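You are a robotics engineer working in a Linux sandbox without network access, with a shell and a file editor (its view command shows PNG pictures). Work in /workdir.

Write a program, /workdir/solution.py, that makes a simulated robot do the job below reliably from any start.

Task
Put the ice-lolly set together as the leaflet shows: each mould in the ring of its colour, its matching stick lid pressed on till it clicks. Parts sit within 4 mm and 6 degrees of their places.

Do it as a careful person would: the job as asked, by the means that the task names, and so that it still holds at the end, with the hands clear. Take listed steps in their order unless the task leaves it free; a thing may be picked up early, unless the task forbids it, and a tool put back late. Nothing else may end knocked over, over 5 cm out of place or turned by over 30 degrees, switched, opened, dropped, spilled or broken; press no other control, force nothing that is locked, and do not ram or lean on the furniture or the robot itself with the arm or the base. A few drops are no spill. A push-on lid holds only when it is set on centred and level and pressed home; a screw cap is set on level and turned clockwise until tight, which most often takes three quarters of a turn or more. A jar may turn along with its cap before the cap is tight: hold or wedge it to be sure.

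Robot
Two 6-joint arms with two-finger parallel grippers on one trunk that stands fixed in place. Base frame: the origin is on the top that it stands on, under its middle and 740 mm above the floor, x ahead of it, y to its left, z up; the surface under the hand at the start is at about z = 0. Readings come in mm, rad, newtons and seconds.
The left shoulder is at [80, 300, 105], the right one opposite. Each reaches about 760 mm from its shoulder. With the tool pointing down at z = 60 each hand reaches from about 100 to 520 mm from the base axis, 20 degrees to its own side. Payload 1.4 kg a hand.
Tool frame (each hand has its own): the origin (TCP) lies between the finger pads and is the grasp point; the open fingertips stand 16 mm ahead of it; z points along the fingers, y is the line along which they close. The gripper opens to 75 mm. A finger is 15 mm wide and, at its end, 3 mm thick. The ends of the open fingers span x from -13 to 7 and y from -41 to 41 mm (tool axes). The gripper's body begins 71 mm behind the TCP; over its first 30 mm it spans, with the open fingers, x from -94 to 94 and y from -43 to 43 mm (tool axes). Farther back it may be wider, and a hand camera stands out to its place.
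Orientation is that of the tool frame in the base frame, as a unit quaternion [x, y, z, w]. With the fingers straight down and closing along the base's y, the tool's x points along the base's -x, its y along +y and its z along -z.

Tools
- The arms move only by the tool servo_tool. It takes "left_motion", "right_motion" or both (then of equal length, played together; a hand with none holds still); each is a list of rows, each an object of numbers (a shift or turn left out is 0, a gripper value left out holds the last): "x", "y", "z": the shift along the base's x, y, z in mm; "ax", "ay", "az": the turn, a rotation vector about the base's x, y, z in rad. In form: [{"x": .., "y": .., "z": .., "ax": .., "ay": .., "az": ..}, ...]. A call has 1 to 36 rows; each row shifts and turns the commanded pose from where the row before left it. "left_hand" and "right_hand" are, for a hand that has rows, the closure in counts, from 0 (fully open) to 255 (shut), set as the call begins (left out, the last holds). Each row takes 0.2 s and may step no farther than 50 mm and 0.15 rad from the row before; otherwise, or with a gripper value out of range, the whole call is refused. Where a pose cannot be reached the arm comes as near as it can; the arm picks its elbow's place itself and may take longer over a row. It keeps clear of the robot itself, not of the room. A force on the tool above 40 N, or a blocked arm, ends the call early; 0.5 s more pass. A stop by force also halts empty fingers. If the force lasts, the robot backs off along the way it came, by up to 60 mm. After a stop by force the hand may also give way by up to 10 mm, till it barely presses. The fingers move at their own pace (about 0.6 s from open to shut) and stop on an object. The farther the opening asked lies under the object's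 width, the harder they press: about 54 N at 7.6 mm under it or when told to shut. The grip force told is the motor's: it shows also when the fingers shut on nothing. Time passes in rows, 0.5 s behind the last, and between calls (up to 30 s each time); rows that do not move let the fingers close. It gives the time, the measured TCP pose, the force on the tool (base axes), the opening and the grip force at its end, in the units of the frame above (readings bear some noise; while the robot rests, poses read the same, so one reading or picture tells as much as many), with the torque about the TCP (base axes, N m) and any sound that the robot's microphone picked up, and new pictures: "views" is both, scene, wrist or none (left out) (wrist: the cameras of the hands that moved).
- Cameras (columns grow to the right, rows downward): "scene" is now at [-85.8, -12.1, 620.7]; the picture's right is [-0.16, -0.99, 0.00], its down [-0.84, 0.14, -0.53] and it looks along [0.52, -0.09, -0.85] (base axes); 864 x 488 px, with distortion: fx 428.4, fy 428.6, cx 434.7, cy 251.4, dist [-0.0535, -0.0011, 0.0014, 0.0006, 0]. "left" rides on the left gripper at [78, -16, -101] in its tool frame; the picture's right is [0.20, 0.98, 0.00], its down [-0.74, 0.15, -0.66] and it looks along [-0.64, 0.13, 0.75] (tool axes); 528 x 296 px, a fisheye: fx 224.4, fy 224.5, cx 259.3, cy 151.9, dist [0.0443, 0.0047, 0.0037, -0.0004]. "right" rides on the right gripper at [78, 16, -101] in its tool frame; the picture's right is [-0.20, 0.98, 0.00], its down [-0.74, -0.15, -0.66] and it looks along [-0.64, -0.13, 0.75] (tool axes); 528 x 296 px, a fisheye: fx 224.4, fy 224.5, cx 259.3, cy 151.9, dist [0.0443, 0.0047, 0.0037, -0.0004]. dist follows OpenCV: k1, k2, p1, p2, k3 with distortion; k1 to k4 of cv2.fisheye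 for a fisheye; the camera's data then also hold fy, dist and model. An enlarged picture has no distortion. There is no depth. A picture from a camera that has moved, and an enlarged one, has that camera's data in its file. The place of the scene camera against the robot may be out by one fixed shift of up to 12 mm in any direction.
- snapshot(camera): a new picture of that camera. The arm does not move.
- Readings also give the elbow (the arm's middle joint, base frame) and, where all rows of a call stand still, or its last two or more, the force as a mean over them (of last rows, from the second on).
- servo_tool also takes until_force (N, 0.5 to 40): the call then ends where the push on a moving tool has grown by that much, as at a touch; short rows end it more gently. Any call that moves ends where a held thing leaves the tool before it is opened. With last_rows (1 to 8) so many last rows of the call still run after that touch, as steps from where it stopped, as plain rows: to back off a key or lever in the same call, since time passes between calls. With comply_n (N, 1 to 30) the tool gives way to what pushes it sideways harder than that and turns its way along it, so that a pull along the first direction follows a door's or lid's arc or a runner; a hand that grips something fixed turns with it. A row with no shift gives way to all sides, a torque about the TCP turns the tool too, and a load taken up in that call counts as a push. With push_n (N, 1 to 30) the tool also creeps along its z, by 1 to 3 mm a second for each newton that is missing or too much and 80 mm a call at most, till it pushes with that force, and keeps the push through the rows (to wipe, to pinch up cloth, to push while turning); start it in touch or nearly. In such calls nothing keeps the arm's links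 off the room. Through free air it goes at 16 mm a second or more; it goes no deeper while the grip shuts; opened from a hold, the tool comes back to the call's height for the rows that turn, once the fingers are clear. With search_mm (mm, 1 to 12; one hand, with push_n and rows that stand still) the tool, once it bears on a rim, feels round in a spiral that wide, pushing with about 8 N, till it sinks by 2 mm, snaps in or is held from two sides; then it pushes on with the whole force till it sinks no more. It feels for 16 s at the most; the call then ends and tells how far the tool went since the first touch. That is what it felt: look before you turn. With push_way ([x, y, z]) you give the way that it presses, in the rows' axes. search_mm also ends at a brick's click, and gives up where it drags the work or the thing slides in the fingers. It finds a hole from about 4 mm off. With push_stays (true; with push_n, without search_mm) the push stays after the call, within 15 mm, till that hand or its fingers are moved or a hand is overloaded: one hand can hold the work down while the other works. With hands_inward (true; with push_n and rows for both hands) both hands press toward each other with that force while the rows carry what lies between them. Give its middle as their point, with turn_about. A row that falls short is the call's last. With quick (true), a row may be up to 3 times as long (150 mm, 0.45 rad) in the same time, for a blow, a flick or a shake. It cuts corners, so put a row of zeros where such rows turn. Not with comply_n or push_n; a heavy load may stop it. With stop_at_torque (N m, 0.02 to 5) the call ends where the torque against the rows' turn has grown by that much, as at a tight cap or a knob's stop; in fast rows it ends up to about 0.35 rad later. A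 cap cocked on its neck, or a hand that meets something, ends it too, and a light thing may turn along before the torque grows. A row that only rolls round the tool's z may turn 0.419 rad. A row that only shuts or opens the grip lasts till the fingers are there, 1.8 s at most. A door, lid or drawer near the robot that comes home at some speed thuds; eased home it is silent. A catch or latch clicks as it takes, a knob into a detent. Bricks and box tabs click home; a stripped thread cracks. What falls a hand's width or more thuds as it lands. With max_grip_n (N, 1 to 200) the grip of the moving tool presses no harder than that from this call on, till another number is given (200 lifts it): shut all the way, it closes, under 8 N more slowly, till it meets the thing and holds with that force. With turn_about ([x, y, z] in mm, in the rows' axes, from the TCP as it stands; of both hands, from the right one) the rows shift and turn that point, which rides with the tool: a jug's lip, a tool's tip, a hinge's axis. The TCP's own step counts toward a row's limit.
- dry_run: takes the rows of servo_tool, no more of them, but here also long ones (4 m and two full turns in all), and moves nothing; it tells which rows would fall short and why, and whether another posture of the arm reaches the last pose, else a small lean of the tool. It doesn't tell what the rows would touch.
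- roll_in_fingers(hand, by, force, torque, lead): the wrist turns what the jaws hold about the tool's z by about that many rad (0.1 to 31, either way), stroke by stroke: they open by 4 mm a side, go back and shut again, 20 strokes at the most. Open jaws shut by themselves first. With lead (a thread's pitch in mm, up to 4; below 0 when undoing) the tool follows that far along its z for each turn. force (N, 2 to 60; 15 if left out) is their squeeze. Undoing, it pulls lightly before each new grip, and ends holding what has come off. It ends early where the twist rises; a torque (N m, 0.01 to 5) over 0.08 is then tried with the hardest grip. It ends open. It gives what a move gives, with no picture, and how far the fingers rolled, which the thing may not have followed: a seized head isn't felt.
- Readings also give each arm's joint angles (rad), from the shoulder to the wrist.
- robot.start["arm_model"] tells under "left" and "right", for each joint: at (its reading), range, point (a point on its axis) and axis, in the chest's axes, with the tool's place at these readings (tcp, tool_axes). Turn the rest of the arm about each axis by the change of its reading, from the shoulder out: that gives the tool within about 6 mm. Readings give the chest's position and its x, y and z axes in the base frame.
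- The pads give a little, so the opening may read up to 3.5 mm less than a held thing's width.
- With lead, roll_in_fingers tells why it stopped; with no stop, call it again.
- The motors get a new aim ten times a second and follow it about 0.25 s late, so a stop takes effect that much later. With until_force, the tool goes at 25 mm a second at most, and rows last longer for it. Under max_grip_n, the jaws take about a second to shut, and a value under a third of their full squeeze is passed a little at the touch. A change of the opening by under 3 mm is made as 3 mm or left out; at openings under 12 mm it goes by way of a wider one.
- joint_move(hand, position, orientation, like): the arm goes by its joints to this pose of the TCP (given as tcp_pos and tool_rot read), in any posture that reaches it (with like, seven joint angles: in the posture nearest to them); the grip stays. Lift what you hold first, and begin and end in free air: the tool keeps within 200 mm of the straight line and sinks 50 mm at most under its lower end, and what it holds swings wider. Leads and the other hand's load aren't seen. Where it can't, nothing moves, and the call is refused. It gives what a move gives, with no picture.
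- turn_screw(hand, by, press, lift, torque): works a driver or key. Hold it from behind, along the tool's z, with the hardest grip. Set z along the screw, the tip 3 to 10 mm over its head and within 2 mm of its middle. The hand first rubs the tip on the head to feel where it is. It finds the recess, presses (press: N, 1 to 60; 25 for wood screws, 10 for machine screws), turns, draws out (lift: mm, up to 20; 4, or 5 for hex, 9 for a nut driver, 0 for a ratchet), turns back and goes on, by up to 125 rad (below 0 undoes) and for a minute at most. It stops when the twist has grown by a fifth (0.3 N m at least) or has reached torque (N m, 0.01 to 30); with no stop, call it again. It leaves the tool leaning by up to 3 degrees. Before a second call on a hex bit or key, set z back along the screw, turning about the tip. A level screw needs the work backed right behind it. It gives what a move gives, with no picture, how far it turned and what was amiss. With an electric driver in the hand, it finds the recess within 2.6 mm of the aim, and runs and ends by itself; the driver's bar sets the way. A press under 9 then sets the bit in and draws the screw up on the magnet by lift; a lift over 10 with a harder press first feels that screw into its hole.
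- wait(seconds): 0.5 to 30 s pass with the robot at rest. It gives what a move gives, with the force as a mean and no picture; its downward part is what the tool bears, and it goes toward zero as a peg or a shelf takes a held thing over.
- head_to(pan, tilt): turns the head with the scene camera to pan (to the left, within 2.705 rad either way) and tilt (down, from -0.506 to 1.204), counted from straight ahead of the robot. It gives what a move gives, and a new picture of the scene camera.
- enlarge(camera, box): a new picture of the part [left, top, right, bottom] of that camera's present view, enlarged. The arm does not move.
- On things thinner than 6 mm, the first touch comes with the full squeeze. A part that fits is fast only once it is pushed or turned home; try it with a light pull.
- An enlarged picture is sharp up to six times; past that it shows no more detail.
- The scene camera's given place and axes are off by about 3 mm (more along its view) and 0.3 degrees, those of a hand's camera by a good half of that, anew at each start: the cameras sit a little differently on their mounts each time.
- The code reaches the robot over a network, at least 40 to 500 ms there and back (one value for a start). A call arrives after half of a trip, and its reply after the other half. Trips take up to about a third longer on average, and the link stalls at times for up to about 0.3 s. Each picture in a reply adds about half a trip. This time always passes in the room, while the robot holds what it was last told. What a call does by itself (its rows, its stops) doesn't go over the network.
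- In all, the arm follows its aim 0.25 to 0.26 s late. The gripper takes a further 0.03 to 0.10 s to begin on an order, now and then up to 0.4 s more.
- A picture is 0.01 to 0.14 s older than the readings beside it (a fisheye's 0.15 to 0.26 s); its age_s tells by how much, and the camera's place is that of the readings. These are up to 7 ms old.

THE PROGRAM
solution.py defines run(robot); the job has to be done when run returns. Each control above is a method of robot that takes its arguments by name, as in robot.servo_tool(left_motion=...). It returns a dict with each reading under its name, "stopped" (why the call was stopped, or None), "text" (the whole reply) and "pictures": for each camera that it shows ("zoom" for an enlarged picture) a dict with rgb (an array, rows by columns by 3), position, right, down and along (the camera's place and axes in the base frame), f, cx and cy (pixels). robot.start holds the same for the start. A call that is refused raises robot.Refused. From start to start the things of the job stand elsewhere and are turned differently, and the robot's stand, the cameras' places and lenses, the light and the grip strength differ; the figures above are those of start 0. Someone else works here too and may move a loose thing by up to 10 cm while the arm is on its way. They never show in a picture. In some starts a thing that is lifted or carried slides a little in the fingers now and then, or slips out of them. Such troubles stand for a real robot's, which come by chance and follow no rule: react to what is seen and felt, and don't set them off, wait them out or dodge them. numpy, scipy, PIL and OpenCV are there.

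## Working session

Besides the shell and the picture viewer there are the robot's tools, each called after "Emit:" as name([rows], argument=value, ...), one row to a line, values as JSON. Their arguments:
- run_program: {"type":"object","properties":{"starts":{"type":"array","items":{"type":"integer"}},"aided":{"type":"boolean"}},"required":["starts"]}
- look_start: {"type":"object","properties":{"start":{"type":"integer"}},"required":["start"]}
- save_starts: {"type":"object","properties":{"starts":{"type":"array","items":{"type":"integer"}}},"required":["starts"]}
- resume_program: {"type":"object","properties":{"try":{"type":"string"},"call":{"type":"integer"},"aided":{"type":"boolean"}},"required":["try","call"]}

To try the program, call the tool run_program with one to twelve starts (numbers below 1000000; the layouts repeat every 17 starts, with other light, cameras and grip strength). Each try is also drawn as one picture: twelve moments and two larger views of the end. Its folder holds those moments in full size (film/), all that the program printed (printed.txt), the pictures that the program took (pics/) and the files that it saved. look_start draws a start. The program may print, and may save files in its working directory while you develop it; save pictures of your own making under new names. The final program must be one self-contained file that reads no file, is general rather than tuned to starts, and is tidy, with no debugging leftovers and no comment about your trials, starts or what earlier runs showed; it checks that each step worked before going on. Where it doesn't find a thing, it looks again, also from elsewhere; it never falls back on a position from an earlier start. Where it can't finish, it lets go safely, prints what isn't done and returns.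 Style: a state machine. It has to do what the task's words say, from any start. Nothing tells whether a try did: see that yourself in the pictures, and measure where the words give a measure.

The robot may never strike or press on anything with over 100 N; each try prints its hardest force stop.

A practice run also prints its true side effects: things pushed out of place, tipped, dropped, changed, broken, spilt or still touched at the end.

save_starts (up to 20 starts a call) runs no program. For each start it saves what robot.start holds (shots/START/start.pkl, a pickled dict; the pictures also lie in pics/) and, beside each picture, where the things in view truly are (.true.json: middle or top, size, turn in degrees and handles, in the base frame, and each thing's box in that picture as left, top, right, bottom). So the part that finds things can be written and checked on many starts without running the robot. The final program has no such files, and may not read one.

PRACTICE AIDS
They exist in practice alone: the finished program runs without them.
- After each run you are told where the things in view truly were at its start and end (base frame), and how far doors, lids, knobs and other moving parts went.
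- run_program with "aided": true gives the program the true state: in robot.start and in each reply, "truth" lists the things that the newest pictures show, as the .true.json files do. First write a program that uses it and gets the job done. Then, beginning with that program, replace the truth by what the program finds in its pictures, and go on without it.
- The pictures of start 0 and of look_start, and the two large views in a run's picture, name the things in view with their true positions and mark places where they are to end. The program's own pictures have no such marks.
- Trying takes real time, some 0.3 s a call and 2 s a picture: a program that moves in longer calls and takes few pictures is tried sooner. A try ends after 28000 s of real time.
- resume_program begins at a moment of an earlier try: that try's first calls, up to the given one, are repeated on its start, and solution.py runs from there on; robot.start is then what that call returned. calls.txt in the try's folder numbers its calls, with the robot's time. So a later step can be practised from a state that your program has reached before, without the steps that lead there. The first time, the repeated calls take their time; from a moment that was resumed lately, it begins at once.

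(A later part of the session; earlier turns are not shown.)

View /workdir/v/m.png

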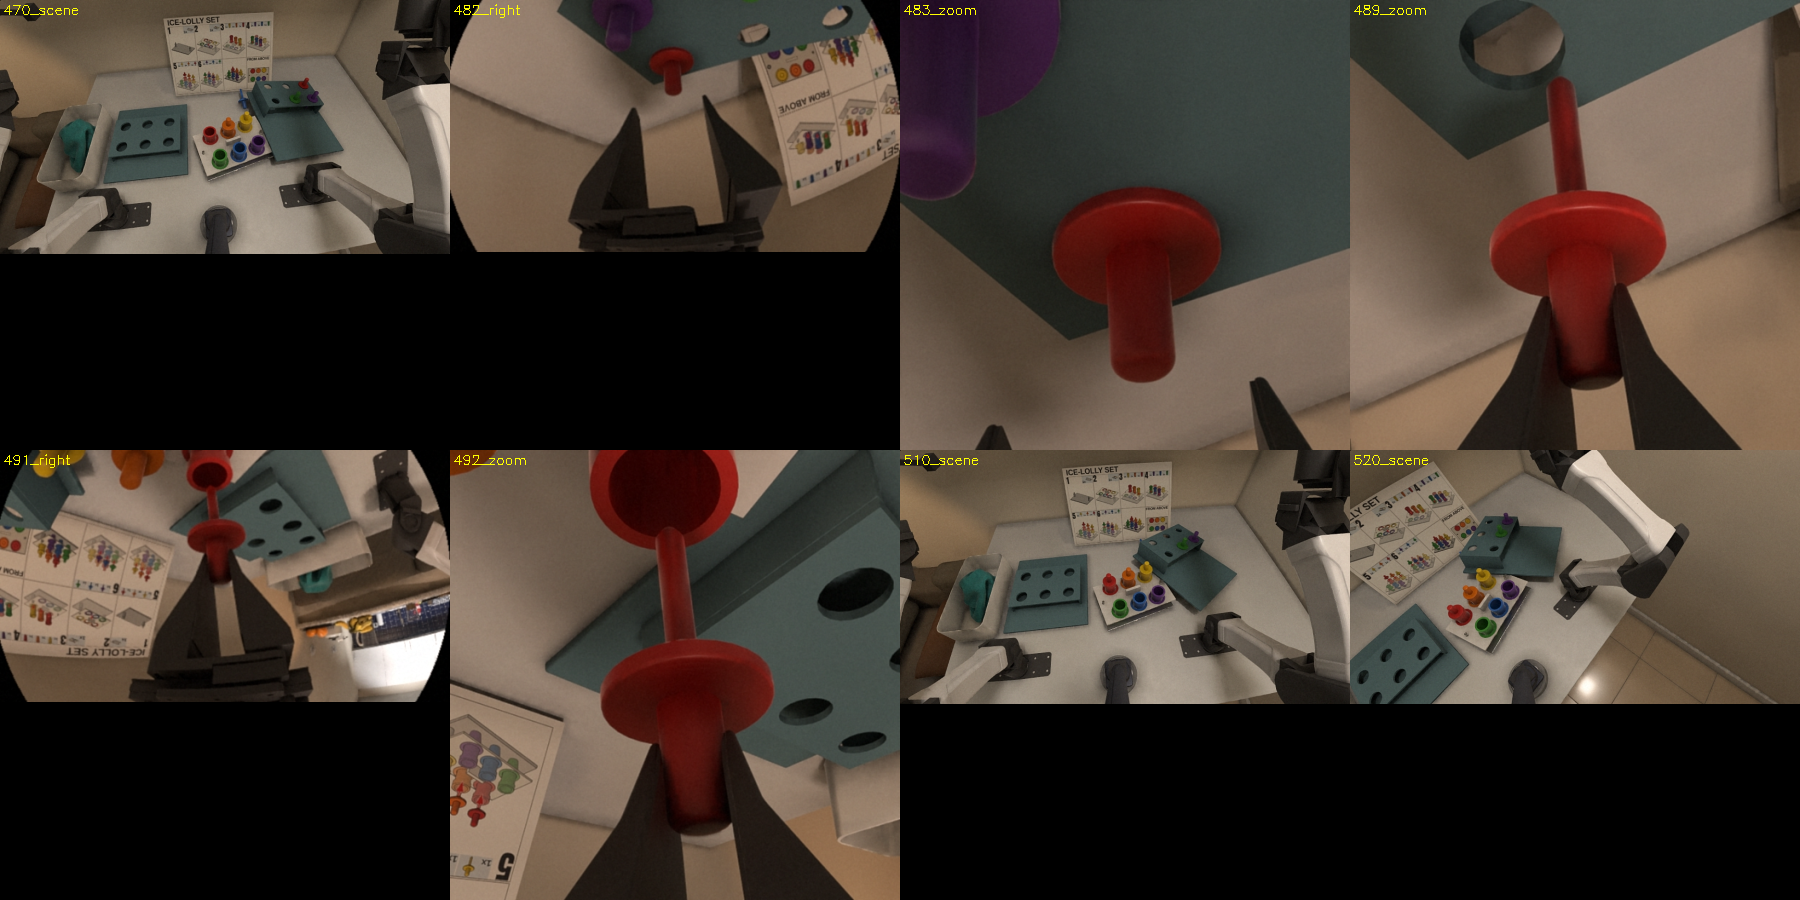

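```bash
cd /workdir && ls && wc -l src/*.py && ls runs | tail -30
```

```text
__pycache__
bench.py
bench2.py
build.sh
cal1.pkl
cal1.py
cal2.py
cal3.py
cal4.pkl
cal4.py
cams.pkl
core.py
core_prev.py
dev.py
dv.py
e1.py
e2.py
e3.py
e_a.py
e_b.py
e_c.py
ed.py
exp.py
keep
lg.sh
lt.sh
mont.py
pics
runs
shots
solution.py
solution_stub.py
src
start0
sv.py
t1.py
t13.py
t13b.py
t13c.py
t13d.py
t13e.py
t_127.py
t_157.py
t_157b.py
t_186.py
t_186b.py
t_a.py
t_b.py
t_b1.py
t_b2.py
t_b3.py
t_b4.py
t_begin.py
t_begin2.py
t_c.py
t_d.py
t_dbg.py
t_drop.py
t_edge.py
t_end.py
t_foot.py
t_foot2.py
t_furn.py
t_gap.py
t_guard.py
t_guard2.py
t_guard3.py
t_guard4.py
t_guard5.py
t_guard6.py
t_guard7.py
t_guard8.py
t_hook.py
t_lid.py
t_list.py
t_look.py
t_near.py
t_noway.py
t_noway2.py
t_over.py
t_park.py
t_parts.py
t_ph2.py
t_ph3.py
t_ph4.py
t_phantom.py
t_pics.py
t_pinch.py
t_plan.py
t_press.py
t_rack.py
t_rake.py
t_rake2.py
t_ray.py
t_rel.py
t_rel2.py
t_roll.py
t_room.py
t_set.py
t_setfit.py
t_share.py
t_short.py
t_spots.py
t_stand.py
t_stat.py
t_stop.py
t_wall.py
t_world.py
tau.py
tg.py
tl.py
tl2.py
tl3.py
tq.py
tw.py
v
x_foot.py
x_fresh.py
x_guard.py
x_show.py
x_yellow.py
   178 src/p1_geometry.py
   221 src/p2_shapes.py
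   278 src/p3_vision.py
   415 src/p4_finding.py
   293 src/p5_arm.py
   519 src/p6_planning.py
   736 src/p7_job.py
  2640 total
063_start188
063_start201
063_start202
063_start203
063_start204
063_start205
064_start206
064_start207
064_start208
064_start209
064_start210
064_start211
064_start212
064_start213
064_start214
064_start215
064_start217
064_start220
065_start221
065_start222
065_start223
065_start224
065_start225
065_start226
065_start227
065_start228
065_start229
065_start230
065_start231
065_start232
```

```bash
cd /workdir && ls runs/065_start221/film && cat mont.py && f=""; for s in 221 222 223 224 225 226; do f="$f $(ls runs/065_start$s/film/00_*.png) $(ls runs/065_start$s/film/11_*.png)"; done; python3 mont.py v/chkA.png 4 480 $f; f=""; for s in 227 228 229 230 231 232; do f="$f $(ls runs/065_start$s/film/00_*.png) $(ls runs/065_start$s/film/11_*.png)"; done; python3 mont.py v/chkB.png 4 480 $f
```

```text
00_0s.png
01_76s.png
02_134s.png
03_243s.png
04_349s.png
05_476s.png
06_648s.png
07_740s.png
08_850s.png
09_1046s.png
10_1213s.png
11_1272s.png
import sys, cv2, numpy as np
def mont(files, out, cols=2, w=None, labels=None):
    ims=[cv2.imread(f) if isinstance(f,str) else f for f in files]
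    if w: ims=[cv2.resize(i,(w,int(i.shape[0]*w/i.shape[1])),interpolation=cv2.INTER_AREA) for i in ims]
    H=max(i.shape[0] for i in ims); W=max(i.shape[1] for i in ims)
    rows=(len(ims)+cols-1)//cols
    M=np.zeros((rows*H,cols*W,3),np.uint8)
    for k,i in enumerate(ims):
        M[k//cols*H:k//cols*H+i.shape[0],k%cols*W:k%cols*W+i.shape[1]]=i
        lab=labels[k] if labels else (files[k].split('/')[-1][:-4] if isinstance(files[k],str) else str(k))
        cv2.putText(M,lab,(k%cols*W+3,k//cols*H+14),0,0.45,(0,255,255),1)
    cv2.imwrite(out,M)
if __name__=='__main__':
    mont(sys.argv[4:],sys.argv[1],int(sys.argv[2]),int(sys.argv[3]) or None)
```

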